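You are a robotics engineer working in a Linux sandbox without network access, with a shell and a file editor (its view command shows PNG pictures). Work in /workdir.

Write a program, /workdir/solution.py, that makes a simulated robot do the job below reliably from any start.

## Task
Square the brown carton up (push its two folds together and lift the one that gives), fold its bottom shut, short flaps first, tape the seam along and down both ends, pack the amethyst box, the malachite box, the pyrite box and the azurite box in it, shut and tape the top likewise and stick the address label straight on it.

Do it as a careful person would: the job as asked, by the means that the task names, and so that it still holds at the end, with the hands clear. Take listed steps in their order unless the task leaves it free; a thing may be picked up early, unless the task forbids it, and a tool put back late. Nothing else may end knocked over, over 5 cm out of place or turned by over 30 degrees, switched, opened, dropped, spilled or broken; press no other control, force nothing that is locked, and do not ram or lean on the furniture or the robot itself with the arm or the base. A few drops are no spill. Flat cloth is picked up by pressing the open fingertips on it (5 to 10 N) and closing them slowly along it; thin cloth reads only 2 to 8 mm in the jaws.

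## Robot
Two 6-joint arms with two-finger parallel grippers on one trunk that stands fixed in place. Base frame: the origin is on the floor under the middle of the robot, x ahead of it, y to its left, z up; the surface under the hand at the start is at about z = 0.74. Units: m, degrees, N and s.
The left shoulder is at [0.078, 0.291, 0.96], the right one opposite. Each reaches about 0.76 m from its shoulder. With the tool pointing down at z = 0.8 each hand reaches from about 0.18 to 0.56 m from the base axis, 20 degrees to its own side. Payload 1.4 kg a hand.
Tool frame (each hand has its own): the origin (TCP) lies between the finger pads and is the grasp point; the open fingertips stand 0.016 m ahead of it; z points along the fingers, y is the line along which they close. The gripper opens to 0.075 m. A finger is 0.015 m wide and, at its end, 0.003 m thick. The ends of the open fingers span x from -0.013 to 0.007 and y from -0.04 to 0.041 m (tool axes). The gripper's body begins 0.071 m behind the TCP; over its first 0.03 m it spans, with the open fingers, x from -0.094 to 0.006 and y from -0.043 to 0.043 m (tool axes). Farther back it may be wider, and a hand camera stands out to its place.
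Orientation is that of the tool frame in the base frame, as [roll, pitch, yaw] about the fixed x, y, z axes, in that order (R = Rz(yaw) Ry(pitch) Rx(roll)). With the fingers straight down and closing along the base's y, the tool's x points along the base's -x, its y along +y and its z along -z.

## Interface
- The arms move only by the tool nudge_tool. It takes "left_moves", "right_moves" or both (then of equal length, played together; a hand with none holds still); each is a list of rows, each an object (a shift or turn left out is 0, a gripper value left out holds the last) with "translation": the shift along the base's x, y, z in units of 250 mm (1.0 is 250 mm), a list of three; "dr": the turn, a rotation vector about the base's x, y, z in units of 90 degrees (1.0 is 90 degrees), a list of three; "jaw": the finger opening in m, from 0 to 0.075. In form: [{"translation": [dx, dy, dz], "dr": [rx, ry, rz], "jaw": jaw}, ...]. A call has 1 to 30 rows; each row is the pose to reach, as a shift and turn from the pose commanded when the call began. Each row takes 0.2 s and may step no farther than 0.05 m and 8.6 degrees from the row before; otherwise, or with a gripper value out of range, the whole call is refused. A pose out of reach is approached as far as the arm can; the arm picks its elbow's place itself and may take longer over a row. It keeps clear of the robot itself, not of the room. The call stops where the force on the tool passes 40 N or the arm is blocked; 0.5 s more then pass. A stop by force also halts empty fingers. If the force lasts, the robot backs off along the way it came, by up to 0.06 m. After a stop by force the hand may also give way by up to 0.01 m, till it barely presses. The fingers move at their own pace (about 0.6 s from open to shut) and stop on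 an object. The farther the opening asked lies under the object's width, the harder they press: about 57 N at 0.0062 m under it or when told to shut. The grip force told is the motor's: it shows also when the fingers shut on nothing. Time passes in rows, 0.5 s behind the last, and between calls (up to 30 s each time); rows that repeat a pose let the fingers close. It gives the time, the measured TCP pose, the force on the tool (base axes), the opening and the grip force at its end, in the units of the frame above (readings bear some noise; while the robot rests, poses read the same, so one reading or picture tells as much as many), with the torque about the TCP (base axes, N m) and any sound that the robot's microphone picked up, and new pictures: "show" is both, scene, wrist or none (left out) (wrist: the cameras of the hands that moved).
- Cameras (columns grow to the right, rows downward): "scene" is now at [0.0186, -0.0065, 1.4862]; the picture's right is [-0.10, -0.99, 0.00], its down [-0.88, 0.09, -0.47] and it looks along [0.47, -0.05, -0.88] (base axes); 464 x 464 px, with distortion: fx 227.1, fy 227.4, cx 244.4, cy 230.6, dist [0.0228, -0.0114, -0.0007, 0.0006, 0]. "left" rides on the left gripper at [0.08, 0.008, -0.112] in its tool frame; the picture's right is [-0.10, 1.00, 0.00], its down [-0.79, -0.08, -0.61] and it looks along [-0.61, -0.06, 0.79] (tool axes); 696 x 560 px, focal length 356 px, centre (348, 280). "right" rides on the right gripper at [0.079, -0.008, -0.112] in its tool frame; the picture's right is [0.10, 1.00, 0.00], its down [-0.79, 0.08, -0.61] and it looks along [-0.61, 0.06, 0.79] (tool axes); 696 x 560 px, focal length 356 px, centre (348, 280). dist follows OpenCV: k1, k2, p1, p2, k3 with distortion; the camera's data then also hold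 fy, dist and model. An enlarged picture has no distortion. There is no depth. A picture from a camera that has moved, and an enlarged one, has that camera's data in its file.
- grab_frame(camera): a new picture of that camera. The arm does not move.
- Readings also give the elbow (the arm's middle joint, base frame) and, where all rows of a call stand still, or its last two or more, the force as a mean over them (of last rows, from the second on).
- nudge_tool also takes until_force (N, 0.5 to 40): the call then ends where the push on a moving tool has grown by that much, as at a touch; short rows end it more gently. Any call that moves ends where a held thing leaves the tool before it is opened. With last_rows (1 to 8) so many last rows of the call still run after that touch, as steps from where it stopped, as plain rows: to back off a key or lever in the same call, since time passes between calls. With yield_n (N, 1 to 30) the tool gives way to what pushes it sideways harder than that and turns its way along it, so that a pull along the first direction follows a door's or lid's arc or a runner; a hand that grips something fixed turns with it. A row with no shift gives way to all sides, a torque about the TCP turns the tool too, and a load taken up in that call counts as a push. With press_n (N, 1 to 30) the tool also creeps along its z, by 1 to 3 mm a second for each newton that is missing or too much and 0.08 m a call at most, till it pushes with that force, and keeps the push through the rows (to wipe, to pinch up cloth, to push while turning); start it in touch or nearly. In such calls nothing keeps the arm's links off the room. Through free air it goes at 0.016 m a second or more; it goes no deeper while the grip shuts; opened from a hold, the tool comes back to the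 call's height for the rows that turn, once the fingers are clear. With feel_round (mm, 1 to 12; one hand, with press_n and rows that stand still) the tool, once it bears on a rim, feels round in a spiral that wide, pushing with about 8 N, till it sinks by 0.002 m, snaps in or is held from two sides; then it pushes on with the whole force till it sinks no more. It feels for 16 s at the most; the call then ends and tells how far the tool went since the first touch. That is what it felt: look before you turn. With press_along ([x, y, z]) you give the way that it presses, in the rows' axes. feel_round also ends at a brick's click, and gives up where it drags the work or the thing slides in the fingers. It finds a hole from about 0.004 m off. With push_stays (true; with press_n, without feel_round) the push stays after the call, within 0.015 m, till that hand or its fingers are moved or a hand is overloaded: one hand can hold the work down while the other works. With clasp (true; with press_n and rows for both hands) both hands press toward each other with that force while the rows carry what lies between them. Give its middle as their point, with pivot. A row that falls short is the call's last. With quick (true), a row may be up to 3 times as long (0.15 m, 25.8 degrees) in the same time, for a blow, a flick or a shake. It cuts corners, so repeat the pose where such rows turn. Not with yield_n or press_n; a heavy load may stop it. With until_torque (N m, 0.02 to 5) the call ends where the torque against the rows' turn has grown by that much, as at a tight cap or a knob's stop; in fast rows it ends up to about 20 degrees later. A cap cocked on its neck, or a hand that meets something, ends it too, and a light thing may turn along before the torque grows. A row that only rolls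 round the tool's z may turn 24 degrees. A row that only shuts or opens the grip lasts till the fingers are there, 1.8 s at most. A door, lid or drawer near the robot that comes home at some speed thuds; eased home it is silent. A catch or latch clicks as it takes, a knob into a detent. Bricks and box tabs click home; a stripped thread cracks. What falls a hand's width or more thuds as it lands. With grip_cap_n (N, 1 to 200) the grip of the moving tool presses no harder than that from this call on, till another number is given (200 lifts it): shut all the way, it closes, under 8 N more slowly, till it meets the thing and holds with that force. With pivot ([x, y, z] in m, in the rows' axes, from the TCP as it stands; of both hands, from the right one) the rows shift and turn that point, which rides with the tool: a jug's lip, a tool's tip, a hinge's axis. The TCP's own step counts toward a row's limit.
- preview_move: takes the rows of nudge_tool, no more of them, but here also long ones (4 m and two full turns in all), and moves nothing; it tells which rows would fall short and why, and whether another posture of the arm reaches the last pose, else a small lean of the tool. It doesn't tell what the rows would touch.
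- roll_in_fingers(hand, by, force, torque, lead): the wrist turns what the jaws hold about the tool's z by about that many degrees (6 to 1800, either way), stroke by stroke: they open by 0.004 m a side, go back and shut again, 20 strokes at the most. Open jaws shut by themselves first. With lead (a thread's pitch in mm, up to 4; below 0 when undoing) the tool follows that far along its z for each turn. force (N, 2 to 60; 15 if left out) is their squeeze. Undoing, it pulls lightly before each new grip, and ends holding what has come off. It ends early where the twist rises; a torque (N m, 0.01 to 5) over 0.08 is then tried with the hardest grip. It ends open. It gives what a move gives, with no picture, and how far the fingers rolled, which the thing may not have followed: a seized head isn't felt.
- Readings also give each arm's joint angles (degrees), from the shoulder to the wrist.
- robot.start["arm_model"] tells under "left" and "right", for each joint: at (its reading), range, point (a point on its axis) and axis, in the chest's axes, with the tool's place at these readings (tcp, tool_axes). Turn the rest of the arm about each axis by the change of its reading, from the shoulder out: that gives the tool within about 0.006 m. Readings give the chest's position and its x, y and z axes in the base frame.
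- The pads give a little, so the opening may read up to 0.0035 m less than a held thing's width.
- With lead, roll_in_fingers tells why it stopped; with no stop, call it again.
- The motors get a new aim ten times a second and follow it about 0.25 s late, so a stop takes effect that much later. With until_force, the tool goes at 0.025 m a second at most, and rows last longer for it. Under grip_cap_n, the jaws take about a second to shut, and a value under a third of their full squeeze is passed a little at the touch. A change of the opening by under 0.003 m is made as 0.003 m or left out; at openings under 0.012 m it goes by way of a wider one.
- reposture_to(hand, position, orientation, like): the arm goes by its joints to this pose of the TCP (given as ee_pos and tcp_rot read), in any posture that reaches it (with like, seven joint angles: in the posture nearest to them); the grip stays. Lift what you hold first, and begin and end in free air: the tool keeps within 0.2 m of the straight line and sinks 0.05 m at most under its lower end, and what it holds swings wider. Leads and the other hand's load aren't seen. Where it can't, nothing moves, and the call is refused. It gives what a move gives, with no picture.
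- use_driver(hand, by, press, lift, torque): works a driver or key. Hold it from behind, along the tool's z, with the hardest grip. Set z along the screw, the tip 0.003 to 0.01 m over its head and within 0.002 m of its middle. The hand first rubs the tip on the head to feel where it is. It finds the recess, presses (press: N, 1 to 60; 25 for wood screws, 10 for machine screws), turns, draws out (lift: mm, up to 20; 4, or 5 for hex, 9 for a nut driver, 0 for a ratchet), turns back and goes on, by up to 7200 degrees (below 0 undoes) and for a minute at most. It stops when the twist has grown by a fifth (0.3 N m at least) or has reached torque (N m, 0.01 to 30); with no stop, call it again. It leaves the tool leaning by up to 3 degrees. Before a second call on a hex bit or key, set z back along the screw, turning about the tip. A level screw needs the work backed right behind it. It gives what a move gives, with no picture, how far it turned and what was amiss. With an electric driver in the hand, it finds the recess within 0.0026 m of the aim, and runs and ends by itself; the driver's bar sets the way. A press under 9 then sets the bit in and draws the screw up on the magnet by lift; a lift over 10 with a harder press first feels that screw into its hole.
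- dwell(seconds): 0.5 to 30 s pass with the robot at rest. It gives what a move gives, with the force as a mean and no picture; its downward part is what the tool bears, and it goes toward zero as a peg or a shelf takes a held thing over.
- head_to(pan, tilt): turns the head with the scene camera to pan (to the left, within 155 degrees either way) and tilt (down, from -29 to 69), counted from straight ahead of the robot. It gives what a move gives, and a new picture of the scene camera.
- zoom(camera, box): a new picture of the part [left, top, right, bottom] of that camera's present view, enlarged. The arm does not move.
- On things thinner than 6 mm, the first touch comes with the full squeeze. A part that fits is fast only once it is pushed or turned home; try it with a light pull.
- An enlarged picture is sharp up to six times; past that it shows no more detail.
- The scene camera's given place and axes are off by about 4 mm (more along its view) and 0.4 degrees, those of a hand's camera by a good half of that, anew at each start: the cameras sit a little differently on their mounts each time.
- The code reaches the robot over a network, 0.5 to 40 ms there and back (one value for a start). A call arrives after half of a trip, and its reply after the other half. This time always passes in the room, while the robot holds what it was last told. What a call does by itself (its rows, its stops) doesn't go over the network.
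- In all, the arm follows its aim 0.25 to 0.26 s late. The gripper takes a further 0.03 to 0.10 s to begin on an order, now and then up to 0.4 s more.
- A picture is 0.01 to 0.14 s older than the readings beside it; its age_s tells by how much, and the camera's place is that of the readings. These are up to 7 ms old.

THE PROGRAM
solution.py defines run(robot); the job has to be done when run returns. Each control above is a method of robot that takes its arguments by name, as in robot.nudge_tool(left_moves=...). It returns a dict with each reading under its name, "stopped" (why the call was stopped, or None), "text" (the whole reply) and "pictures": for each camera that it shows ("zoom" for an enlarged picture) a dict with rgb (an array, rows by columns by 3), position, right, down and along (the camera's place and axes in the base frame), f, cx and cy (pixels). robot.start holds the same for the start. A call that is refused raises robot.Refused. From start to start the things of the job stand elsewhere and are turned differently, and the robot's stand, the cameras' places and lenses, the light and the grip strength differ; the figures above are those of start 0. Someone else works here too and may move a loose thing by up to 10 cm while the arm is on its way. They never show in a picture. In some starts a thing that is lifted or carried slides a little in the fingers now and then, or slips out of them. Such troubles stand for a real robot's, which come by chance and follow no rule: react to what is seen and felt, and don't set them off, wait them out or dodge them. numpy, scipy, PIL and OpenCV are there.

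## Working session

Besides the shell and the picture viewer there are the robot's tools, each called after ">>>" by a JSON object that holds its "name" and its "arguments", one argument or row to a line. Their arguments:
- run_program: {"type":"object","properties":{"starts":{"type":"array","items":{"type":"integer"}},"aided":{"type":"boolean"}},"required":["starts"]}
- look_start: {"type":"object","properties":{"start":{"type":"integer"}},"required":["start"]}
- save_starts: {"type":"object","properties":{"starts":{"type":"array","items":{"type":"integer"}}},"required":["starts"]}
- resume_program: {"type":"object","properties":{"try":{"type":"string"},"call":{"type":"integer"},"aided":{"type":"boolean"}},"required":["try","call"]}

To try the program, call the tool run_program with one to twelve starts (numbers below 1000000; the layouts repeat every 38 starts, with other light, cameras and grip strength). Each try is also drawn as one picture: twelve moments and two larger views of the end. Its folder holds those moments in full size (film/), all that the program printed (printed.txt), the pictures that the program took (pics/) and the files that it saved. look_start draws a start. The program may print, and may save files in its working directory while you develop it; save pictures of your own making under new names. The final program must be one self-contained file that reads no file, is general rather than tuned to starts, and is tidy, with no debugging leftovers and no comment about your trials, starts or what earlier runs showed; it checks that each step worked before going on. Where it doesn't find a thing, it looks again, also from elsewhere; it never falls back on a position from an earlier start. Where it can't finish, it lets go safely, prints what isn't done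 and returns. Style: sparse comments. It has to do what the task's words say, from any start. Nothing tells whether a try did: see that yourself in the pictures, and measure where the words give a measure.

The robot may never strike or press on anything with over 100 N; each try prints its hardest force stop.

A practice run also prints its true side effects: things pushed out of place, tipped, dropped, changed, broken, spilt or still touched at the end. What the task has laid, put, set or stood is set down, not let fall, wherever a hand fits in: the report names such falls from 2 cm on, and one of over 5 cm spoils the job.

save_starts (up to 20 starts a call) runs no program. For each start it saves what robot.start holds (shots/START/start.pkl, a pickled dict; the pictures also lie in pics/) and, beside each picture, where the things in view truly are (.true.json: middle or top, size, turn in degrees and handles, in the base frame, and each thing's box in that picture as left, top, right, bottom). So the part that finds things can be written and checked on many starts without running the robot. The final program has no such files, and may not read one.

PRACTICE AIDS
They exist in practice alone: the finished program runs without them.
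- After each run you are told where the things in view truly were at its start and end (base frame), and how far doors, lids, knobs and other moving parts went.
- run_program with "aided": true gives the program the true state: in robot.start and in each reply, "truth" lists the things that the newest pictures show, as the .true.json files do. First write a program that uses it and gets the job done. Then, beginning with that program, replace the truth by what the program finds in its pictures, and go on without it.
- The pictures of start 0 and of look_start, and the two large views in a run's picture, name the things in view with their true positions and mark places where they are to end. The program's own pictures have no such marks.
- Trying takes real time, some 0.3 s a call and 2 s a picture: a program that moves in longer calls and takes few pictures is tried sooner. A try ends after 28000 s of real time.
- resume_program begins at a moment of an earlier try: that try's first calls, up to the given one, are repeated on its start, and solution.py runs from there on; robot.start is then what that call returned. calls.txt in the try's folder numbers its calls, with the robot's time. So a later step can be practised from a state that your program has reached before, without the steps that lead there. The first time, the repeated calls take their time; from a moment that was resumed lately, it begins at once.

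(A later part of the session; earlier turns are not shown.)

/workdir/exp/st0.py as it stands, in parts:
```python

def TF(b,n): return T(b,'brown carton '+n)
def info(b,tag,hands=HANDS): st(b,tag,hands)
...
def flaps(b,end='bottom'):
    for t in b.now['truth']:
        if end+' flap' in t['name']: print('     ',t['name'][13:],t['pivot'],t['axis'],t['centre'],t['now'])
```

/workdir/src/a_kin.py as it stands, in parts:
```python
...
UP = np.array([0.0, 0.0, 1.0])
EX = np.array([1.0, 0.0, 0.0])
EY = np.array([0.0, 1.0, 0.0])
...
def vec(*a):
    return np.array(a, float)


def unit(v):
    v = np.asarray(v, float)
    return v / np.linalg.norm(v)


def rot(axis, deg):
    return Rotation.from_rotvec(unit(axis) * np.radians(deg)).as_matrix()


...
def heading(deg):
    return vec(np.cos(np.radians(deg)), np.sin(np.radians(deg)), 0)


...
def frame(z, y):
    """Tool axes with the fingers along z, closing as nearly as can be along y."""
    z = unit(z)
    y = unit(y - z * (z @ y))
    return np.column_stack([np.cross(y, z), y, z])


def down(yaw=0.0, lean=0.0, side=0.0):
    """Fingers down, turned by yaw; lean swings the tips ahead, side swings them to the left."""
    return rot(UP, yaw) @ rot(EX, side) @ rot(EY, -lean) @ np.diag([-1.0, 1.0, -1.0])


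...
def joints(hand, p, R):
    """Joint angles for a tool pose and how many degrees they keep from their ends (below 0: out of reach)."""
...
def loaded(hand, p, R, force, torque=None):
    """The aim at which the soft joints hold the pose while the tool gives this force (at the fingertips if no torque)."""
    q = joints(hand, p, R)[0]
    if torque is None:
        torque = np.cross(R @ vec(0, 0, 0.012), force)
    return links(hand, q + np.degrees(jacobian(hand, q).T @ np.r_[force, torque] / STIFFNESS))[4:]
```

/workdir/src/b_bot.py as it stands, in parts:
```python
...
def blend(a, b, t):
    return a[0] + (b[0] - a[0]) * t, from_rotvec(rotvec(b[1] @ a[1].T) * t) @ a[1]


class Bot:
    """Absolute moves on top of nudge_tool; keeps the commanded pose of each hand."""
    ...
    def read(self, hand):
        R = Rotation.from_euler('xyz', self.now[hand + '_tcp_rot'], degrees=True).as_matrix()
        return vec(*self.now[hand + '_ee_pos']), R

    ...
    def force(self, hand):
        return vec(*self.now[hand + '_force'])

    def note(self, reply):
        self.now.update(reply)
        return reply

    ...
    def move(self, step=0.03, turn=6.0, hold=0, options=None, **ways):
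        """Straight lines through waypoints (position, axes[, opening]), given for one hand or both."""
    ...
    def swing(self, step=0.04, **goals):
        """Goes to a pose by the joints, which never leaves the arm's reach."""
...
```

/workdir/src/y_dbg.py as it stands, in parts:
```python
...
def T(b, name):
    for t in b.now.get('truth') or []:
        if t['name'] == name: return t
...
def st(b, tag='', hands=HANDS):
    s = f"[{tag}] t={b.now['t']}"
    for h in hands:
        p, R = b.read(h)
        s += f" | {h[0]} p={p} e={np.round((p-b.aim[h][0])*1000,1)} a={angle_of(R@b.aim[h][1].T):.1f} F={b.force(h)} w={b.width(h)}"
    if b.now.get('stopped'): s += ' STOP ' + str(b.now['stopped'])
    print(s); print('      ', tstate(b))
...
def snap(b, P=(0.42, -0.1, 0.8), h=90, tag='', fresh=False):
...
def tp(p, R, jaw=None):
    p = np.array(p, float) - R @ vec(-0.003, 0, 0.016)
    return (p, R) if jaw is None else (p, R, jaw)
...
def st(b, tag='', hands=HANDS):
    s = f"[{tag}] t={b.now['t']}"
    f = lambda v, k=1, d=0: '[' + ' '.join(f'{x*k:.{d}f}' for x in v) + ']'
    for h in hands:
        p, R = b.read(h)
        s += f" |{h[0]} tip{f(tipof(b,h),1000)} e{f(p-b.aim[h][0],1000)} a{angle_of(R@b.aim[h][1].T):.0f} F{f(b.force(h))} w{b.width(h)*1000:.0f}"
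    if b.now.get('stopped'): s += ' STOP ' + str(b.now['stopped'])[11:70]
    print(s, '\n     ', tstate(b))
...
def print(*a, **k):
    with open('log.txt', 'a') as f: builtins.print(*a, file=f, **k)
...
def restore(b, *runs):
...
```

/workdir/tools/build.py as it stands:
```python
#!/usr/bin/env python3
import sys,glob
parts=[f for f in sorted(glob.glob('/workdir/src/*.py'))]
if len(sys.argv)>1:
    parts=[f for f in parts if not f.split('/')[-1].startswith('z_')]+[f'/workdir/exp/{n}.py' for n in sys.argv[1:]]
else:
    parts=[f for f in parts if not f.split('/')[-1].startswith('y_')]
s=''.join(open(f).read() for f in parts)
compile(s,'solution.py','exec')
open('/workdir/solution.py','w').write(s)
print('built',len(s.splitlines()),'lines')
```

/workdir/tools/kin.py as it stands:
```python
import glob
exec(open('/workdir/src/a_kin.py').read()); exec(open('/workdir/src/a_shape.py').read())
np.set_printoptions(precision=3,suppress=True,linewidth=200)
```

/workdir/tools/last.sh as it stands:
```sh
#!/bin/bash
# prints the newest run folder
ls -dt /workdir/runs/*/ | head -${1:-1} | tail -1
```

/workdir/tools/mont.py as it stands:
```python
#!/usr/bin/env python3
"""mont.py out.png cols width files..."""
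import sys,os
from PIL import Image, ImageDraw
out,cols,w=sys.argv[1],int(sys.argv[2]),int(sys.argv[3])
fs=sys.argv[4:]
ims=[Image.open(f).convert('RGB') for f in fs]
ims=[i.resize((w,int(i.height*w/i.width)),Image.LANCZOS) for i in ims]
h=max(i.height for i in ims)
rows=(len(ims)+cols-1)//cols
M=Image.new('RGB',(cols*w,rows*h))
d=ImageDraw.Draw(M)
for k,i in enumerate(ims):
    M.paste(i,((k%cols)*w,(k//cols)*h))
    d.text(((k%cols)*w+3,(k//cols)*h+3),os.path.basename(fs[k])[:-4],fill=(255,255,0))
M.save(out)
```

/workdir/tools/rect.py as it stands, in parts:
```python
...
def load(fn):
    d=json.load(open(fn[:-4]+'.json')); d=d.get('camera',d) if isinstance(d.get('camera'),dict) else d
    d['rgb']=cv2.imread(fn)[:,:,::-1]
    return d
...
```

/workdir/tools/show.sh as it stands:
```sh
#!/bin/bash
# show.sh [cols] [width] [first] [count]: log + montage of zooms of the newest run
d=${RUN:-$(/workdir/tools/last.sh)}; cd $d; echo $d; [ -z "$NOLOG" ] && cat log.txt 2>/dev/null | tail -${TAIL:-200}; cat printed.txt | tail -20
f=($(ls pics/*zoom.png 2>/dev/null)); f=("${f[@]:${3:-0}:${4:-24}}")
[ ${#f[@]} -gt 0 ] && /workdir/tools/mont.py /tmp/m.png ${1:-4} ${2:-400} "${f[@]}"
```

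View /tmp/m.png

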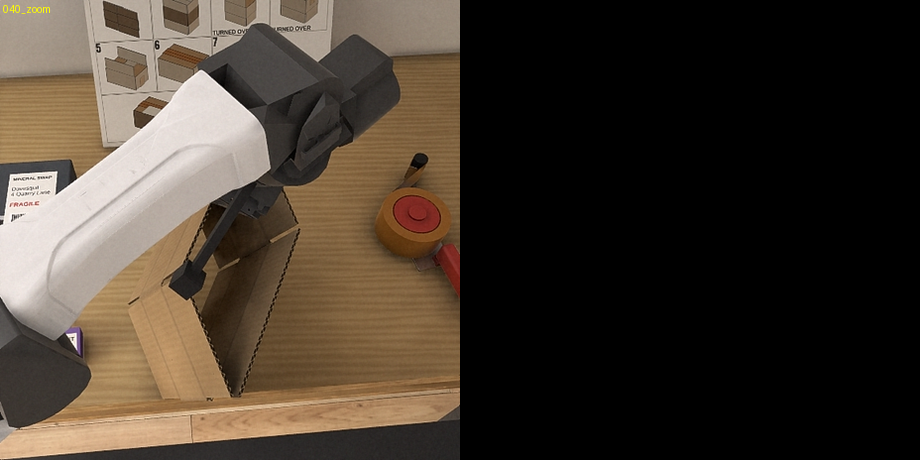

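```bash
cd /workdir && cat > tools/layouts.py <<'EOF'
import json,glob,numpy as np
L={}
for s in range(38):
    d={}
    for f in glob.glob(f'/workdir/shots/{s}/pics/*.true.json'):
        for t in json.load(open(f))['things']: d[t['name']]=t
    L[s]=d
EOF
python - <<'EOF'
exec(open('/workdir/tools/layouts.py').read())
import cv2
S=230;W=250;H=190
im=np.full((H*6,W*7,3),255,np.uint8)
col={'amethyst box':(200,0,160),'malachite box':(0,150,0),'pyrite box':(0,190,220),'azurite box':(220,60,0),'label feeder':(40,40,40),'red tape gun':(0,0,220)}
for s,d in L.items():
    ox,oy=(s%7)*W,(s//7)*H
    px=lambda p:(int(ox+W/2-(p[1]+0.04)*S),int(oy+H-5-p[0]*S))
    def R(c,a,b,yaw,k,t=-1):
        e=np.array([np.cos(np.radians(yaw)),np.sin(np.radians(yaw))]);f=np.array([-e[1],e[0]])
        P=np.array([px(np.array(c[:2])+e*a/2*i+f*b/2*j) for i,j in((1,1),(1,-1),(-1,-1),(-1,1))])
        cv2.fillPoly(im,[P],k) if t<0 else cv2.polylines(im,[P],True,k,t)
    cv2.rectangle(im,(ox,oy),(ox+W,oy+H),(180,180,180),1)
    for x in (0.2,0.4,0.6): cv2.line(im,px((x,0.5)),px((x,-0.58)),(225,225,225),1)
    cv2.line(im,px((0,0)),px((0.75,0)),(225,225,225),1)
    c=d.get('brown carton')
    if c:
        e=np.array([np.cos(np.radians(c['yaw'])),np.sin(np.radians(c['yaw']))])
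        R(np.array(c['centre'][:2])+e*0.07,0.35,0.236,c['yaw'],(120,160,200))
    for n,k in col.items():
        if n in d: R(d[n]['centre'],*d[n]['size'][:2],d[n]['yaw'],k)
    cv2.putText(im,f"{s} f{d['label feeder']['yaw'] if 'label feeder' in d else ''}",(ox+4,oy+H-8),0,0.5,(0,0,0),1)
cv2.imwrite('/tmp/m.png',im)
EOF
```

```text
(no output)
```

View /tmp/m.png

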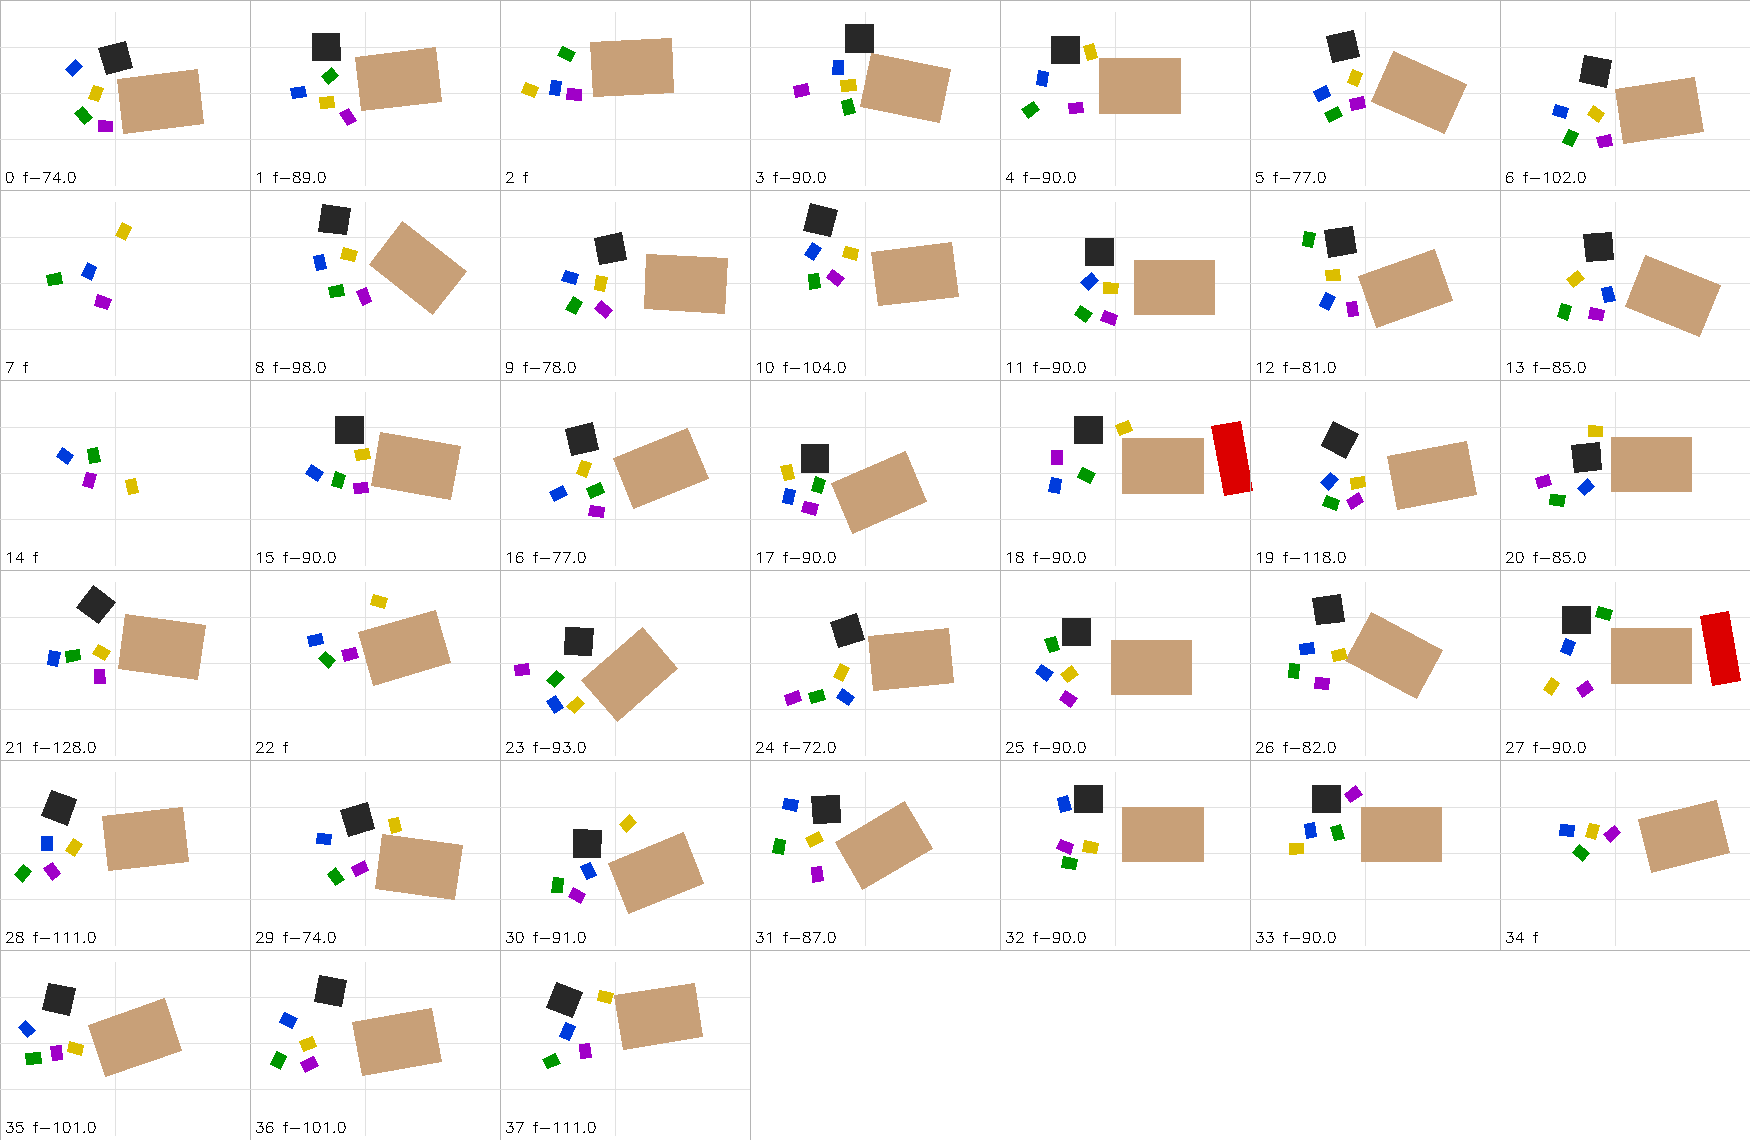

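```bash
cd /workdir && python - <<'EOF'
exec(open('/workdir/tools/kin.py').read())
exec(open('/workdir/src/b_bot.py').read())
R0=frame(heading(-20),UP); Ra=rot(EY,25)@R0
way=[(vec(0.342,-0.147,1.0),Ra),(vec(0.33,0.0,1.02),rot(UP,30)@rot(EY,60)@R0),(vec(0.33,0.12,1.0),rot(UP,60)@rot(EY,90)@R0),(vec(0.38,0.10,0.995),rot(UP,90)@rot(EY,90)@R0),(vec(0.39,0.09,0.96),rot(UP,90)@rot(EY,90)@R0)]
pts=np.array([(x,y,z) for x in(-0.025,0.211) for y,z in((0.105,0),(-0.105,0),(0.2,-0.1),(-0.01,-0.1))])
for a,b in zip(way,way[1:]):
    for t in (0.25,.5,.75,1):
        p,R=blend(a,b,t); q,r=joints('left',p,R); print(np.round(q),round(r),round((p+pts@(R@R0.T).T)[:,2].min(),3))
for P in ((0.28,0.0,0.97),(0.33,0.02,0.90),(0.5,0.02,0.97),(0.45,0.02,0.90)):
  for yaw in (0,45,90):
    print(P,yaw,[round(joints('right',vec(*P),rot(EY,-l)@rot(EX,s)@down(yaw))[1]) for l in (0,25,45) for s in (0,25)])
EOF
```

```text
[ 72.  25.  89.  21. 134. -40.] 44 0.799
[ 69.  22.  86.  37. 131. -27.] 47 0.786
[ 65.  20.  83.  49. 125. -18.] 39 0.782
[ 60.  18.  80.  59. 118. -11.] 29 0.787
[ 55.  13.  85.  60. 112.  -6.] 28 0.777
[ 49.   9.  89.  60. 106.  -2.] 28 0.774
[42.  5. 94. 60. 99.  2.] 28 0.778
[34.  3. 97. 60. 91.  4.] 28 0.789
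[34.  6. 94. 60. 94. 11.] 28 0.788
[34.  9. 91. 61. 96. 18.] 27 0.786
[33. 12. 87. 63. 99. 25.] 25 0.785
[ 33.  16.  83.  65. 101.  32.] 23 0.784
[ 33.  16.  84.  63. 101.  32.] 25 0.775
[ 34.  17.  85.  61. 101.  32.] 27 0.766
[ 34.  18.  86.  59. 101.  32.] 29 0.758
[ 34.  19.  87.  58. 101.  32.] 30 0.749
(0.28, 0.0, 0.97) 0 [7, 35, 27, 55, 42, 47]
(0.28, 0.0, 0.97) 45 [5, 33, 25, 53, 40, 50]
(0.28, 0.0, 0.97) 90 [6, 34, 26, 55, 40, 48]
(0.33, 0.02, 0.9) 0 [15, 45, 41, 60, 50, 45]
(0.33, 0.02, 0.9) 45 [12, 43, 38, 63, 49, 48]
(0.33, 0.02, 0.9) 90 [14, 45, 39, 60, 47, 46]
(0.5, 0.02, 0.97) 0 [-101, -48, -23, 31, 45, 71]
(0.5, 0.02, 0.97) 45 [-108, -54, -32, 28, 34, 71]
(0.5, 0.02, 0.97) 90 [-93, -37, -16, 44, 47, 57]
(0.45, 0.02, 0.9) 0 [-37, 21, 33, 61, 57, 66]
(0.45, 0.02, 0.9) 45 [-46, 14, 29, 60, 55, 67]
(0.45, 0.02, 0.9) 90 [-32, 27, 34, 64, 54, 60]
```

```bash
cd /workdir && cat > exp/st2.py <<'EOF'

def run(robot):
    b=Bot(robot); restore(b,'023_start4')
    C=(0.39,0.02,0.9)
    R0=frame(heading(-20),UP); R1=rot(UP,90)@rot(EY,90)@R0
    b.move(left=[(vec(0.33,0.0,1.03),rot(UP,30)@rot(EY,60)@R0),(vec(0.33,0.12,1.02),rot(UP,60)@rot(EY,90)@R0),(vec(0.40,0.09,1.01),R1)]); st(b,'hang',['left']); flaps(b)
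    f=TF(b,'back bottom flap'); 
    p=b.aim['left'][0]-UP*(f['pivot'][2]-0.910)
    b.move(left=[(p,R1)],step=0.01); snap(b,C,70,'stand'); flaps(b)
    f=TF(b,'back bottom flap'); H=vec(*f['pivot']); a=unit(vec(*f['axis'])*vec(1,1,0)); a*=np.sign(a[0]); v=np.cross(a,UP)
    BL=H-a*0.105
    def pt(th,fold,r,s=0.085):
        d=v*np.sin(np.radians(th))-a*np.cos(np.radians(th)); n=np.cross(UP,d); n*=np.sign(n@a)
        return BL+d*s+r*(UP*np.cos(np.radians(fold))+n*np.sin(np.radians(fold)))
    R=rot(EY,-35)@rot(EX,25)@down(0)
    b.swing(right=tp(pt(48,0,0.02)+vec(-0.04,-0.03,0.05),R,0))
    b.move(right=[tp(pt(48,0,0.02)+vec(-0.03,-0.02,0),R)]); st(b,'pre')
    for th,fo,r in ((50,0,0.02),(70,10,0.02),(90,20,0.02),(95,30,0.03),(92,50,0.04),(90,70,0.04),(90,90,0.04),(90,110,0.04),(90,130,0.04)):
        b.move(right=[tp(pt(th,fo,r),R)],step=0.01); st(b,f'{th} {fo}',['right'])
        if fo in(30,90,130): snap(b,C,70)
    b.move(right=[tp(pt(90,130,0.04)+UP*0.12,R)],step=0.02); snap(b,C,70,'off')
EOF
python tools/build.py st0 st2
```

```text
built 398 lines
```

>>> {"name": "resume_program", "arguments": {
  "try": "023_start4",
  "call": 26,
  "aided": true
}}

```text
start 4: the program ran to its end; ended at 61 s after 20 calls; force stops 0; side effects: swap carton back bottom is still touched; picture: runs/025_start4/film.png
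truly, at the start (base frame, m): brown carton middle [0.43, -0.035, 0.742], turned -90.0 degrees; amethyst box middle [0.335, 0.172, 0.757], turned -85.0 degrees; brown carton inside top [0.387, -0.035, 0.813], turned -90.0 degrees; malachite box middle [0.328, 0.37, 0.757], turned -53.0 degrees; pyrite box middle [0.577, 0.111, 0.757], turned 16.0 degrees; azurite box middle [0.462, 0.319, 0.757], turned -9.0 degrees; address label middle [0.56, 0.22, 0.815], turned -90.0 degrees; brown carton left bottom flap middle [0.35, 0.0, 0.748], turned to 0.0 degrees (shut 90.0, open 0.0); brown carton front bottom flap middle [0.346, -0.035, 0.742], turned to 0.0 degrees (shut 90.0, open 0.0); brown carton left wall middle [0.429, 0.0, 0.748], turned to 2.0 degrees (shut 90.0, open 0.0); brown carton back bottom flap middle [0.346, -0.175, 0.751], turned to 0.0 degrees (shut 90.0, open 0.0); brown carton back wall middle [0.43, -0.175, 0.751], turned to 178.0 degrees (shut 90.0, open 0.0); brown carton left top flap middle [0.509, 0.0, 0.748], turned to 0.0 degrees (shut 90.0, open 0.0); brown carton front top flap middle [0.513, -0.035, 0.742], turned to 0.0 degrees (shut 90.0, open 0.0); label feeder middle [0.586, 0.22, 0.777], turned -90.0 degrees; brown carton back top flap middle [0.513, -0.175, 0.751], turned to 0.0 degrees (shut 90.0, open 0.0)
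truly, at the end (base frame, m): brown carton middle [0.303, 0.012, 0.86], turned -1.0 degrees; amethyst box middle [0.328, 0.174, 0.757], turned -88.0 degrees; malachite box middle [0.328, 0.37, 0.757], turned -53.0 degrees; pyrite box middle [0.577, 0.116, 0.757], turned 10.0 degrees; azurite box middle [0.462, 0.319, 0.757], turned -9.0 degrees; address label middle [0.56, 0.22, 0.815], turned -90.0 degrees; brown carton back bottom flap middle [0.418, 0.093, 0.947], turned to -0.2 degrees (shut 90.0, open 0.0); brown carton front bottom flap middle [0.304, 0.009, 0.944], turned to 1.5 degrees (shut 90.0, open 0.0); brown carton right bottom flap middle [0.467, 0.047, 0.941], turned to -0.0 degrees (shut 90.0, open 0.0); brown carton left bottom flap middle [0.254, 0.054, 0.942], turned to -0.0 degrees (shut 90.0, open 0.0); brown carton back wall middle [0.417, 0.097, 0.863], turned to 143.5 degrees (shut 90.0, open 0.0); brown carton right wall middle [0.466, 0.051, 0.861], turned to 36.5 degrees (shut 90.0, open 0.0); brown carton left wall middle [0.254, 0.058, 0.862], turned to 36.5 degrees (shut 90.0, open 0.0); brown carton back top flap middle [0.417, 0.101, 0.78], turned to -1.0 degrees (shut 90.0, open 0.0); brown carton right top flap middle [0.466, 0.055, 0.781], turned to 0.9 degrees (shut 90.0, open 0.0); brown carton front top flap middle [0.303, 0.015, 0.776], turned to -0.3 degrees (shut 90.0, open 0.0)
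truly, parts that move: brown carton left bottom flap turns from 90 (shut) to 0 (open) degrees: 0 at the start, 0 to 0 on the way, -0 at the end; brown carton front bottom flap turns from 90 (shut) to 0 (open) degrees: 0 at the start, 0 to 2 on the way, 1.5 at the end; brown carton left wall turns from 90 (shut) to 0 (open) degrees: 2 at the start, 2 to 47.6 on the way, 36.5 at the end; brown carton back bottom flap turns from 90 (shut) to 0 (open) degrees: 0 at the start, -1.9 to 0 on the way, -0.2 at the end; brown carton back wall turns from 90 (shut) to 0 (open) degrees: 178 at the start, 132.4 to 178 on the way, 143.5 at the end; brown carton left top flap turns from 90 (shut) to 0 (open) degrees: 0 at the start, -0.9 to 0 on the way, -0.9 at the end; brown carton front top flap turns from 90 (shut) to 0 (open) degrees: 0 at the start, -0.3 to 1.2 on the way, -0.3 at the end; brown carton back top flap turns from 90 (shut) to 0 (open) degrees: 0 at the start, -1 to 0 on the way, -1 at the end
```

```bash
cd /workdir && tools/show.sh 5 340 0 | cut -c1-150 | grep -v '^\[\]'
```

```text
/workdir/runs/025_start4/
[hang] t=44.2 |l tip[409 91 991] e[1 1 -5] a1 F[-2 3 -3] w3 
      C[0.296, 0.006, 0.881] y-1 t86 W 38/38/142 B(l/r/f/b) 0/-0/0/-2 T(l/r/f/b) -1/1/?/-1
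      back bottom flap [0.41, 0.091, 0.93] [1.0, -0.02, -0.04] [0.411, 0.09, 0.966] -1.9
      right bottom flap [0.459, 0.043, 0.921] [-0.8, -0.6, -0.01] [0.461, 0.041, 0.957] -0.0
      front bottom flap [0.298, 0.003, 0.928] [-1.0, 0.02, 0.04] [0.299, 0.0, 0.964] 0.0
      left bottom flap [0.247, 0.051, 0.93] [0.8, 0.6, 0.01] [0.249, 0.049, 0.966] 0.0
[stand] t=45.2 |l tip[410 91 973] e[2 1 -3] a1 F[1 -1 1] w3 |r tip[301 -413 975] e[-1 7 -9] a2 F[1 0 0] w0 
      C[0.296, 0.008, 0.863] y-1 t87 W 37/37/143 B(l/r/f/b) 0/-0/0/-1 T(l/r/f/b) ?/1/?/-1
      back bottom flap [0.411, 0.091, 0.912] [1.0, -0.02, -0.04] [0.412, 0.09, 0.947] -1.3
      right bottom flap [0.46, 0.045, 0.903] [-0.81, -0.59, 0.0] [0.462, 0.042, 0.938] -0.0
      front bottom flap [0.298, 0.005, 0.911] [-1.0, 0.02, 0.04] [0.299, 0.003, 0.947] 0.0
      left bottom flap [0.248, 0.052, 0.912] [0.81, 0.59, 0.0] [0.25, 0.049, 0.948] 0.0
[pre] t=49.4 |l tip[411 92 972] e[3 2 -4] a1 F[1 -1 0] w3 |r tip[216 17 924] e[-2 6 -7] a2 F[0 1 1] w0 
      C[0.296, 0.013, 0.861] y-2 t87 W 36/36/144 B(l/r/f/b) 0/-0/0/-1 T(l/r/f/b) -1/?/1/?
[50 0] t=50.8 |r tip[244 30 917] e[-6 1 -15] a4 F[-2 -2 -0] w0 
      C[0.295, 0.028, 0.86] y-1 t86 W 31/31/149 B(l/r/f/b) -0/-0/2/-0 T(l/r/f/b) -1/?/1/?
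[70 10] t=52.1 |r tip[274 16 919] e[-5 4 -12] a3 F[0 -0 1] w0 
      C[0.303, 0.016, 0.859] y-1 t87 W 36/36/144 B(l/r/f/b) -0/-0/2/-0 T(l/r/f/b) -1/?/1/?
[90 20] t=53.5 |r tip[307 13 920] e[-4 5 -10] a2 F[-1 -2 -1] w0 
      C[0.304, 0.013, 0.859] y-1 t87 W 37/37/143 B(l/r/f/b) -0/-0/2/-0 T(l/r/f/b) -1/?/1/-1
[95 30] t=54.4 |r tip[321 13 925] e[-6 4 -13] a3 F[-3 -2 -1] w0 
      C[0.304, 0.014, 0.859] y-1 t87 W 36/36/144 B(l/r/f/b) -0/-0/2/-0 T(l/r/f/b) -1/?/1/?
      C[0.304, 0.014, 0.859] y-1 t87 W 36/36/144 B(l/r/f/b) -0/-0/2/-0 T(l/r/f/b) -1/?/1/-1
[92 50] t=55.4 |r tip[333 12 926] e[-5 4 -11] a3 F[-1 -2 -1] w0 
      C[0.304, 0.013, 0.859] y-1 t87 W 36/36/144 B(l/r/f/b) -0/-0/2/-0 T(l/r/f/b) -1/?/1/-1
[90 70] t=56.4 |r tip[339 13 919] e[-3 6 -6] a2 F[-1 -0 1] w0 
      C[0.304, 0.014, 0.859] y-1 t87 W 36/36/144 B(l/r/f/b) -0/-0/2/-0 T(l/r/f/b) -1/?/1/?
[90 90] t=57.3 |r tip[342 16 910] e[-2 8 -2] a1 F[0 -0 1] w0 
      C[0.303, 0.017, 0.859] y-1 t87 W 35/35/145 B(l/r/f/b) -0/-0/2/-0 T(l/r/f/b) -1/?/-0/?
      C[0.303, 0.017, 0.859] y-1 t87 W 35/35/145 B(l/r/f/b) -0/-0/2/-0 T(l/r/f/b) -1/?/-0/?
[90 110] t=58.3 |r tip[340 15 893] e[-2 8 -5] a2 F[-0 -0 1] w0 
      C[0.302, 0.018, 0.859] y-1 t87 W 34/34/146 B(l/r/f/b) -0/-0/2/-0 T(l/r/f/b) -1/?/-0/?
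[90 130] t=59.3 |r tip[334 14 881] e[-1 7 -5] a2 F[0 -1 -0] w0 
      C[0.301, 0.017, 0.859] y-1 t87 W 34/34/146 B(l/r/f/b) -0/-0/2/-0 T(l/r/f/b) -1/?/-0/?
      C[0.301, 0.017, 0.859] y-1 t87 W 34/34/146 B(l/r/f/b) -0/-0/2/-0 T(l/r/f/b) -1/?/-0/?
[off] t=61.1 |l tip[413 93 972] e[5 3 -4] a1 F[0 0 -0] w3 |r tip[331 13 992] e[-3 6 -14] a3 F[0 -1 -1] w0 
      C[0.303, 0.012, 0.86] y-1 t87 W 36/36/144 B(l/r/f/b) -0/-0/2/-0 T(l/r/f/b) ?/1/-0/-1
```

View /tmp/m.png

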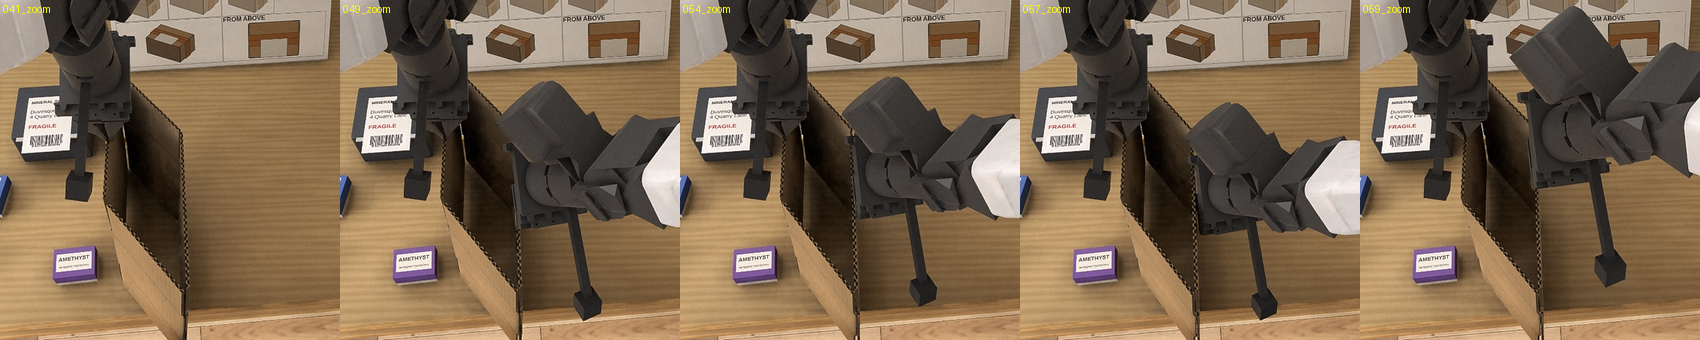

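```bash
cd /workdir && cat > exp/hk1.py <<'EOF'

def pt(P,R,c): return P-R@vec(*c),R
def run(robot):
    b=Bot(robot); cx=0.43; yL=0.072
    b.note(robot.head_to(pan=-5,tilt=58))
    C=(0.40,-0.1,0.82)
    J=0.07; RR=down(0,0,14); cR=(-0.003,-J/2,0.010)
    def L(th): return vec(cx,yL-0.06*min(1,(1-np.cos(np.radians(th)))/0.4),0.746)
    def Fo(th): return L(th)+vec(0,-0.214-0.14*np.cos(np.radians(th)),0.14*np.sin(np.radians(th)))
    def RL(th): return down(0,0,-np.interp(th,[20,70],[8,33]))
    cL=(-0.003,-0.004,0.010)
    b.swing(left=(*pt(L(0)+vec(0,0.015,0.12),RL(0),cL),0),right=(*pt(Fo(0)+vec(0,-0.015,0.12),RR,cR),J))
    b.move(left=[pt(L(0)+vec(0,0.015,0.03),RL(0),cL),pt(L(0)+vec(0,0.015,-0.004),RL(0),cL)],right=[pt(Fo(0)+vec(0,-0.015,0.03),RR,cR),pt(Fo(0)+vec(0,-0.015,-0.004),RR,cR)],step=0.015)
    st(b,'down')
    for th,f in ((0,2),(1,18),(10,18),(20,16),(30,10),(45,6),(60,4),(75,3),(90,2)):
        u=unit(L(th)-Fo(th))
        b.move(step=0.008,turn=3,left=[loaded('left',*pt(L(th),RL(th),cL),vec(0,-f*u[1],-3))],right=[loaded('right',*pt(Fo(th),RR,cR),f*u+vec(0,0,-2*(th<2)))]); st(b,f'open {th} {f}')
    hold=loaded('right',*pt(Fo(90)+vec(0,0,-0.012),RR,cR),vec(0,2,-10),np.cross(RR@vec(0,J/2,0.016),vec(0,0,-10)))
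    b.move(right=[hold],step=0.008); snap(b,C,80,'press')
    b.move(left=[pt(L(90)+vec(0,0.02,0.01),RL(90),cL),pt(L(90)+vec(-0.02,0.04,0.07),RL(90),cL)]); st(b,'left off')
    f=TF(b,'left bottom flap'); H=vec(*f['pivot']); H[2]=0.775
    R=frame(rot(UP,-35)@rot(EY,28)@EX,UP)
    def P(a,r=0.05): return H+r*vec(-np.cos(np.radians(a)),-np.sin(np.radians(a)),0)+0.006*vec(-np.sin(np.radians(a)),np.cos(np.radians(a)),0)
    b.swing(left=tp(P(-25)+UP*0.05,R)); b.move(left=[tp(P(-20),R)]); st(b,'pre')
    for a in (15,45,70,90,110,125):
        b.move(left=[tp(P(a),R)],step=0.008); st(b,f'fold {a}')
    snap(b,C,80,'in')
    b.move(left=[tp(P(100)+vec(-0.03,0.02,0.005),R),tp(P(90)+vec(-0.05,0.1,0.06),R)],step=0.015); snap(b,C,80,'left out')
    b.move(right=[pt(Fo(90)+vec(0,-0.01,0.0),RR,cR),pt(Fo(90)+vec(0,-0.03,0.05),RR,cR)],step=0.015); snap(b,C,80,'right out')
    b.note(robot.dwell(seconds=10)); st(b,'later')
EOF
python tools/build.py st0 hk1
```

```text
built 407 lines
```

>>> {"name": "run_program", "arguments": {
  "starts": [4],
  "aided": true
}}

```text
start 4: the program ran to its end; ended at 49 s after 30 calls; force stops 0; side effects: none; picture: runs/026_start4/film.png
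truly, at the start (base frame, m): brown carton middle [0.43, -0.035, 0.742], turned -90.0 degrees; amethyst box middle [0.335, 0.172, 0.757], turned -85.0 degrees; brown carton inside top [0.387, -0.035, 0.813], turned -90.0 degrees; malachite box middle [0.328, 0.37, 0.757], turned -53.0 degrees; pyrite box middle [0.577, 0.111, 0.757], turned 16.0 degrees; azurite box middle [0.462, 0.319, 0.757], turned -9.0 degrees; address label middle [0.56, 0.22, 0.815], turned -90.0 degrees; brown carton left bottom flap middle [0.35, 0.0, 0.748], turned to 0.0 degrees (shut 90.0, open 0.0); brown carton front bottom flap middle [0.346, -0.035, 0.742], turned to 0.0 degrees (shut 90.0, open 0.0); brown carton left wall middle [0.429, 0.0, 0.748], turned to 2.0 degrees (shut 90.0, open 0.0); brown carton back bottom flap middle [0.346, -0.175, 0.751], turned to 0.0 degrees (shut 90.0, open 0.0); brown carton back wall middle [0.43, -0.175, 0.751], turned to 178.0 degrees (shut 90.0, open 0.0); brown carton left top flap middle [0.509, 0.0, 0.748], turned to 0.0 degrees (shut 90.0, open 0.0); brown carton front top flap middle [0.513, -0.035, 0.742], turned to 0.0 degrees (shut 90.0, open 0.0); label feeder middle [0.586, 0.22, 0.777], turned -90.0 degrees; brown carton back top flap middle [0.513, -0.175, 0.751], turned to 0.0 degrees (shut 90.0, open 0.0)
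truly, at the end (base frame, m): brown carton middle [0.38, 0.016, 0.742], turned -79.0 degrees; amethyst box middle [0.335, 0.172, 0.757], turned -85.0 degrees; brown carton inside top [0.339, 0.008, 0.814], turned -79.0 degrees; malachite box middle [0.328, 0.37, 0.757], turned -53.0 degrees; pyrite box middle [0.577, 0.111, 0.757], turned 16.0 degrees; azurite box middle [0.462, 0.319, 0.757], turned -9.0 degrees; address label middle [0.56, 0.22, 0.815], turned -90.0 degrees; brown carton left wall middle [0.373, 0.05, 0.748], turned to 2.0 degrees (shut 90.0, open 0.0); brown carton front bottom flap middle [0.298, 0.0, 0.742], turned to -0.0 degrees (shut 90.0, open 0.0); brown carton left bottom flap middle [0.295, 0.035, 0.748], turned to 0.1 degrees (shut 90.0, open 0.0); brown carton front top flap middle [0.462, 0.032, 0.742], turned to -0.0 degrees (shut 90.0, open 0.0); brown carton back wall middle [0.407, -0.122, 0.751], turned to 178.0 degrees (shut 90.0, open 0.0); brown carton left top flap middle [0.452, 0.065, 0.748], turned to 0.1 degrees (shut 90.0, open 0.0); brown carton back bottom flap middle [0.324, -0.138, 0.75], turned to 0.3 degrees (shut 90.0, open 0.0); brown carton back top flap middle [0.489, -0.106, 0.75], turned to 0.2 degrees (shut 90.0, open 0.0); red tape gun middle [0.464, -0.406, 0.769], turned 10.0 degrees
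truly, parts that move: brown carton left bottom flap turns from 90 (shut) to 0 (open) degrees: 0 at the start, 0 to 0.1 on the way, 0.1 at the end; brown carton front bottom flap turns from 90 (shut) to 0 (open) degrees: 0 at the start, 0 to 0 on the way, -0 at the end; brown carton left wall turns from 90 (shut) to 0 (open) degrees: 2 at the start, 2 to 2 on the way, 2 at the end; brown carton back bottom flap turns from 90 (shut) to 0 (open) degrees: 0 at the start, 0 to 0.3 on the way, 0.3 at the end; brown carton back wall turns from 90 (shut) to 0 (open) degrees: 178 at the start, 178 to 178 on the way, 178 at the end; brown carton left top flap turns from 90 (shut) to 0 (open) degrees: 0 at the start, 0 to 0.1 on the way, 0.1 at the end; brown carton front top flap turns from 90 (shut) to 0 (open) degrees: 0 at the start, 0 to 0 on the way, -0 at the end; brown carton back top flap turns from 90 (shut) to 0 (open) degrees: 0 at the start, 0 to 0.2 on the way, 0.2 at the end
```

```bash
cd /workdir && tools/show.sh 4 400 0 | sed 's/ T(l.*//' | cut -c1-150
```

```text
/workdir/runs/026_start4/
[down] t=6.2 |l tip[433 92 742] e[3 1 6] a1 F[3 -1 2] w0 |r tip[431 -263 748] e[1 -1 3] a0 F[1 -0 1] w70 
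      C[0.43, -0.035, 0.742] y-90 t0 W 2/?/178 B(l/r/f/b) 0/?/0/0
[open 0 2] t=7.5 |l tip[432 81 741] e[2 14 7] a2 F[-4 4 3] w0 |r tip[431 -245 749] e[3 -6 3] a1 F[3 -1 3] w70 
      C[0.43, -0.035, 0.742] y-90 t0 W 2/?/178 B(l/r/f/b) 0/?/0/0
[open 1 18] t=10.5 |l tip[432 62 743] e[-5 84 -24] a18 F[-3 17 2] w0 |r tip[430 -238 750] e[9 -71 -19] a16 F[-0 -15 2] w71 
      C[0.429, -0.037, 0.742] y-90 t0 W 2/?/178 B(l/r/f/b) 0/?/0/0
[open 10 18] t=11.7 |l tip[432 62 742] e[-5 86 -25] a18 F[-8 18 4] w0 |r tip[429 -239 769] e[7 -72 -23] a16 F[1 -15 -1] w71 
      C[0.429, -0.038, 0.747] y-90 t3 W 2/?/178 B(l/r/f/b) 0/?/0/0
[open 20 16] t=12.9 |l tip[432 61 742] e[-5 82 -20] a17 F[-6 18 4] w0 |r tip[429 -239 791] e[6 -62 -19] a14 F[-1 -12 0] w71 
      C[0.429, -0.038, 0.754] y-90 t7 W 2/?/178 B(l/r/f/b) 0/?/0/0
[open 30 10] t=14.3 |l tip[432 63 742] e[-2 57 -7] a13 F[3 10 6] w0 |r tip[428 -239 813] e[2 -34 -11] a8 F[1 -7 -0] w70 
      C[0.429, -0.038, 0.761] y-91 t10 W 2/?/178 B(l/r/f/b) 0/?/0/0
[open 45 6] t=15.6 |l tip[432 55 742] e[2 48 2] a10 F[-2 10 8] w0 |r tip[428 -241 842] e[0 -17 -7] a4 F[-0 -3 -0] w70 
      C[0.43, -0.044, 0.77] y-91 t15 W 2/?/178 B(l/r/f/b) 0/?/0/0
[open 60 4] t=16.8 |l tip[433 52 742] e[6 48 7] a9 F[0 11 9] w0 |r tip[430 -236 865] e[1 -15 -5] a3 F[2 -4 1] w70 
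      C[0.43, -0.044, 0.777] y-90 t19 W 2/?/178 B(l/r/f/b) 0/?/0/0
[open 75 3] t=18.3 |l tip[433 52 742] e[7 43 10] a8 F[2 13 12] w0 |r tip[432 -226 879] e[2 -33 -3] a6 F[3 -7 2] w70 
      C[0.431, -0.042, 0.782] y-90 t22 W 2/?/178 B(l/r/f/b) 0/?/0/0
[open 90 2] t=19.9 |l tip[433 53 742] e[7 39 12] a7 F[-1 13 13] w0 |r tip[432 -218 890] e[2 -55 3] a11 F[-5 -10 2] w71 
      C[0.431, -0.04, 0.787] y-90 t25 W 2/?/178 B(l/r/f/b) 0/?/0/0
[press] t=21.4 |l tip[433 53 742] e[7 39 12] a7 F[-0 14 12] w0 |r tip[426 -230 857] e[-0 -53 7] a11 F[2 -12 5] w71 
      C[0.429, -0.043, 0.778] y-91 t20 W 2/?/178 B(l/r/f/b) 0/?/0/0
[left off] t=22.9 |l tip[404 84 789] e[-6 30 -19] a7 F[5 5 -2] w0 |r tip[425 -215 852] e[-2 -39 2] a9 F[-0 -6 2] w70 
      C[0.408, -0.017, 0.808] y-86 t11 W 2/?/178 B(l/r/f/b) 0/?/0/0
   !! left hand out of reach, approached as far as the arm can row 1 (row 1: the arm would meet the robot's body; short by 0.008 m and 0.0 degrees)
[pre] t=28.2 |l tip[318 43 807] e[0 0 0] a0 F[-0 -2 2] w0 |r tip[425 -179 855] e[-2 -5 4] a1 F[-2 -1 1] w70 
      C[0.38, 0.016, 0.742] y-79 t0 W 2/?/178 B(l/r/f/b) 0/?/-0/0
   !! left hand out of reach, approached as far as the arm can row 1 (row 1: the arm would meet the robot's body; short by 0.008 m and 0.0 degrees)
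[fold 15] t=28.9 |l tip[318 43 807] e[0 0 0] a0 F[-0 -0 1] w0 |r tip[425 -179 855] e[-2 -5 4] a1 F[-1 -0 1] w70 
      C[0.38, 0.016, 0.742] y-79 t0 W 2/?/178 B(l/r/f/b) 0/?/-0/0
   !! left hand out of reach, approached as far as the arm can row 1 (row 1: the arm would meet the robot's body; short by 0.007 m and 0.0 degrees)
[fold 45] t=29.7 |l tip[318 41 808] e[0 0 0] a0 F[-0 0 -0] w0 |r tip[425 -179 854] e[-2 -5 4] a1 F[-2 0 0] w70 
      C[0.38, 0.016, 0.742] y-79 t0 W 2/?/178 B(l/r/f/b) 0/?/-0/0
   !! left hand out of reach, approached as far as the arm can row 1 (row 1: the arm would meet the robot's body; short by 0.007 m and 0.0 degrees)
[fold 70] t=30.4 |l tip[318 41 808] e[0 0 0] a0 F[-0 1 1] w0 |r tip[425 -179 854] e[-2 -5 4] a1 F[-1 0 0] w70 
      C[0.38, 0.016, 0.742] y-79 t0 W 2/?/178 B(l/r/f/b) 0/?/-0/0
   !! left hand out of reach, approached as far as the arm can row 1 (row 1: the arm would meet the robot's body; short by 0.006 m and 0.0 degrees)
[fold 90] t=31.2 |l tip[318 40 806] e[0 0 0] a0 F[-0 1 1] w0 |r tip[425 -179 854] e[-2 -5 4] a1 F[-0 1 0] w70 
      C[0.38, 0.016, 0.742] y-79 t0 W 2/?/178 B(l/r/f/b) 0/?/-0/0
   !! left hand out of reach, approached as far as the arm can row 12 (row 12: the arm would meet the robot's body; short by 0.005 m and 0.0 degrees)
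[fold 110] t=34.1 |l tip[367 -25 781] e[0 0 0] a0 F[-1 1 1] w0 |r tip[425 -178 854] e[-2 -5 4] a1 F[-1 0 0] w70 
      C[0.38, 0.016, 0.742] y-79 t0 W 2/?/178 B(l/r/f/b) 0/?/-0/0
[fold 125] t=35.3 |l tip[385 -29 774] e[-1 -0 -1] a0 F[-1 1 0] w0 |r tip[425 -178 854] e[-2 -5 4] a1 F[-2 -1 1] w70 
      C[0.38, 0.016, 0.742] y-79 t0 W 2/?/178 B(l/r/f/b) 0/?/-0/0
[in] t=35.3 |l tip[385 -29 774] e[-1 -0 -1] a0 F[-1 1 0] w0 |r tip[425 -178 854] e[-2 -5 4] a1 F[-2 -1 1] w70 
      C[0.38, 0.016, 0.742] y-79 t0 W 2/?/178 B(l/r/f/b) 0/?/-0/0
   !! left hand out of reach, approached as far as the arm can row 1 (row 1: the arm would meet the robot's body; short by 0.007 m and 0.0 degrees)
[left out] t=36.1 |l tip[380 -26 772] e[0 0 0] a0 F[-1 0 1] w0 |r tip[425 -178 854] e[-2 -5 4] a1 F[-1 -0 0] w70 
      C[0.38, 0.016, 0.742] y-79 t0 W 2/?/178 B(l/r/f/b) 0/?/-0/0
[right out] t=38.1 |l tip[380 -26 772] e[0 -0 -0] a0 F[-0 0 -1] w0 |r tip[428 -197 934] e[-2 -0 -4] a1 F[-0 -1 0] w70 
      C[0.38, 0.016, 0.742] y-79 t0 W 2/?/178 B(l/r/f/b) 0/?/-0/0
[later] t=48.7 |l tip[380 -26 772] e[-0 -0 0] a0 F[1 0 -1] w0 |r tip[429 -197 935] e[-1 -0 -4] a0 F[-0 1 1] w70 
      C[0.38, 0.016, 0.742] y-79 t0 W 2/?/178 B(l/r/f/b) 0/?/-0/0
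```

View /tmp/m.png

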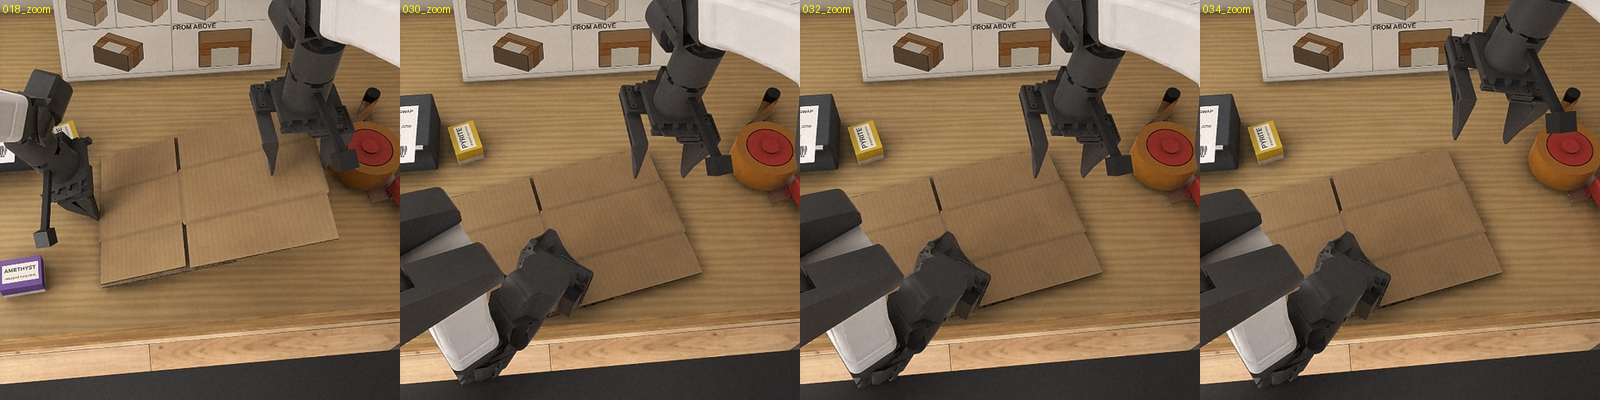

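```bash
cd /workdir && cat > exp/hk2.py <<'EOF'

def pt(P,R,c): return P-R@vec(*c),R
def run(robot):
    b=Bot(robot)
    b.note(robot.head_to(pan=-5,tilt=58))
    th=lambda: (T(b,'brown carton left wall') or {'now':180-T(b,'brown carton back wall')['now']})['now']
    RS={'hook14':(down(0,0,14),(-0.003,-0.035,0.010),0.07),'plate0':(down(-90),(0.006,0,0.010),0.03),'plate-12':(rot(EX,-12)@down(-90),(0.006,0,0.010),0.03),'plate12':(rot(EX,12)@down(-90),(0.006,0,0.010),0.03)}
    first=True
    for rn,ll in (('hook14',8),('plate0',8),('hook14',25),('plate0',25),('plate-12',25),('plate12',25),('hook14',40),('plate0',40),('hook14',8)):
        RR,cR,J=RS[rn]; RL=down(0,0,-ll); cL=(-0.003,-0.004,0.010)
        c=T(b,'brown carton'); e=heading(c['yaw']); c=vec(*c['centre'][:2],0.746)
        L=c-e*0.107; F0=c+e*0.247
        up=dict(left=(*pt(L-e*0.015+UP*0.05,RL,cL),0),right=(*pt(F0+e*0.015+UP*0.05,RR,cR),J))
        if first: b.swing(**up); first=False
        else: b.move(left=[up['left']],right=[up['right']])
        b.move(left=[pt(L-e*0.015-UP*0.005,RL,cL)],right=[pt(F0+e*0.015-UP*0.005,RR,cR)],step=0.015)
        def go(f,z): b.move(step=0.012,turn=4,left=[loaded('left',*pt(L,RL,cL),e*f-UP*3)],right=[loaded('right',*pt(F0+UP*z,RR,cR),-e*f-UP*2*(z==0))])
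        t0=th(); out=[]
        go(3,0)
        for f in (10,14,18,22,26,30):
            go(f,0); a=th(); go(f,0.025); out.append((f,a,th(),round(b.force('right')[1]))); ok=th()>t0+3
            go(f,0)
            if ok: break
        go(0,0)
        print(rn,ll,'from',t0,out)
        b.move(left=[up['left']],right=[up['right']])
        P=c+e*0.08
        b.move(right=[tp(P+UP*0.05,RR),loaded('right',*tp(P+UP*0.005,RR),-UP*8)],hold=3); a=th()
        b.move(right=[tp(P+UP*0.05,RR)]); print('   pressed',a,th())
EOF
python tools/build.py st0 hk2
```

```text
built 406 lines
```

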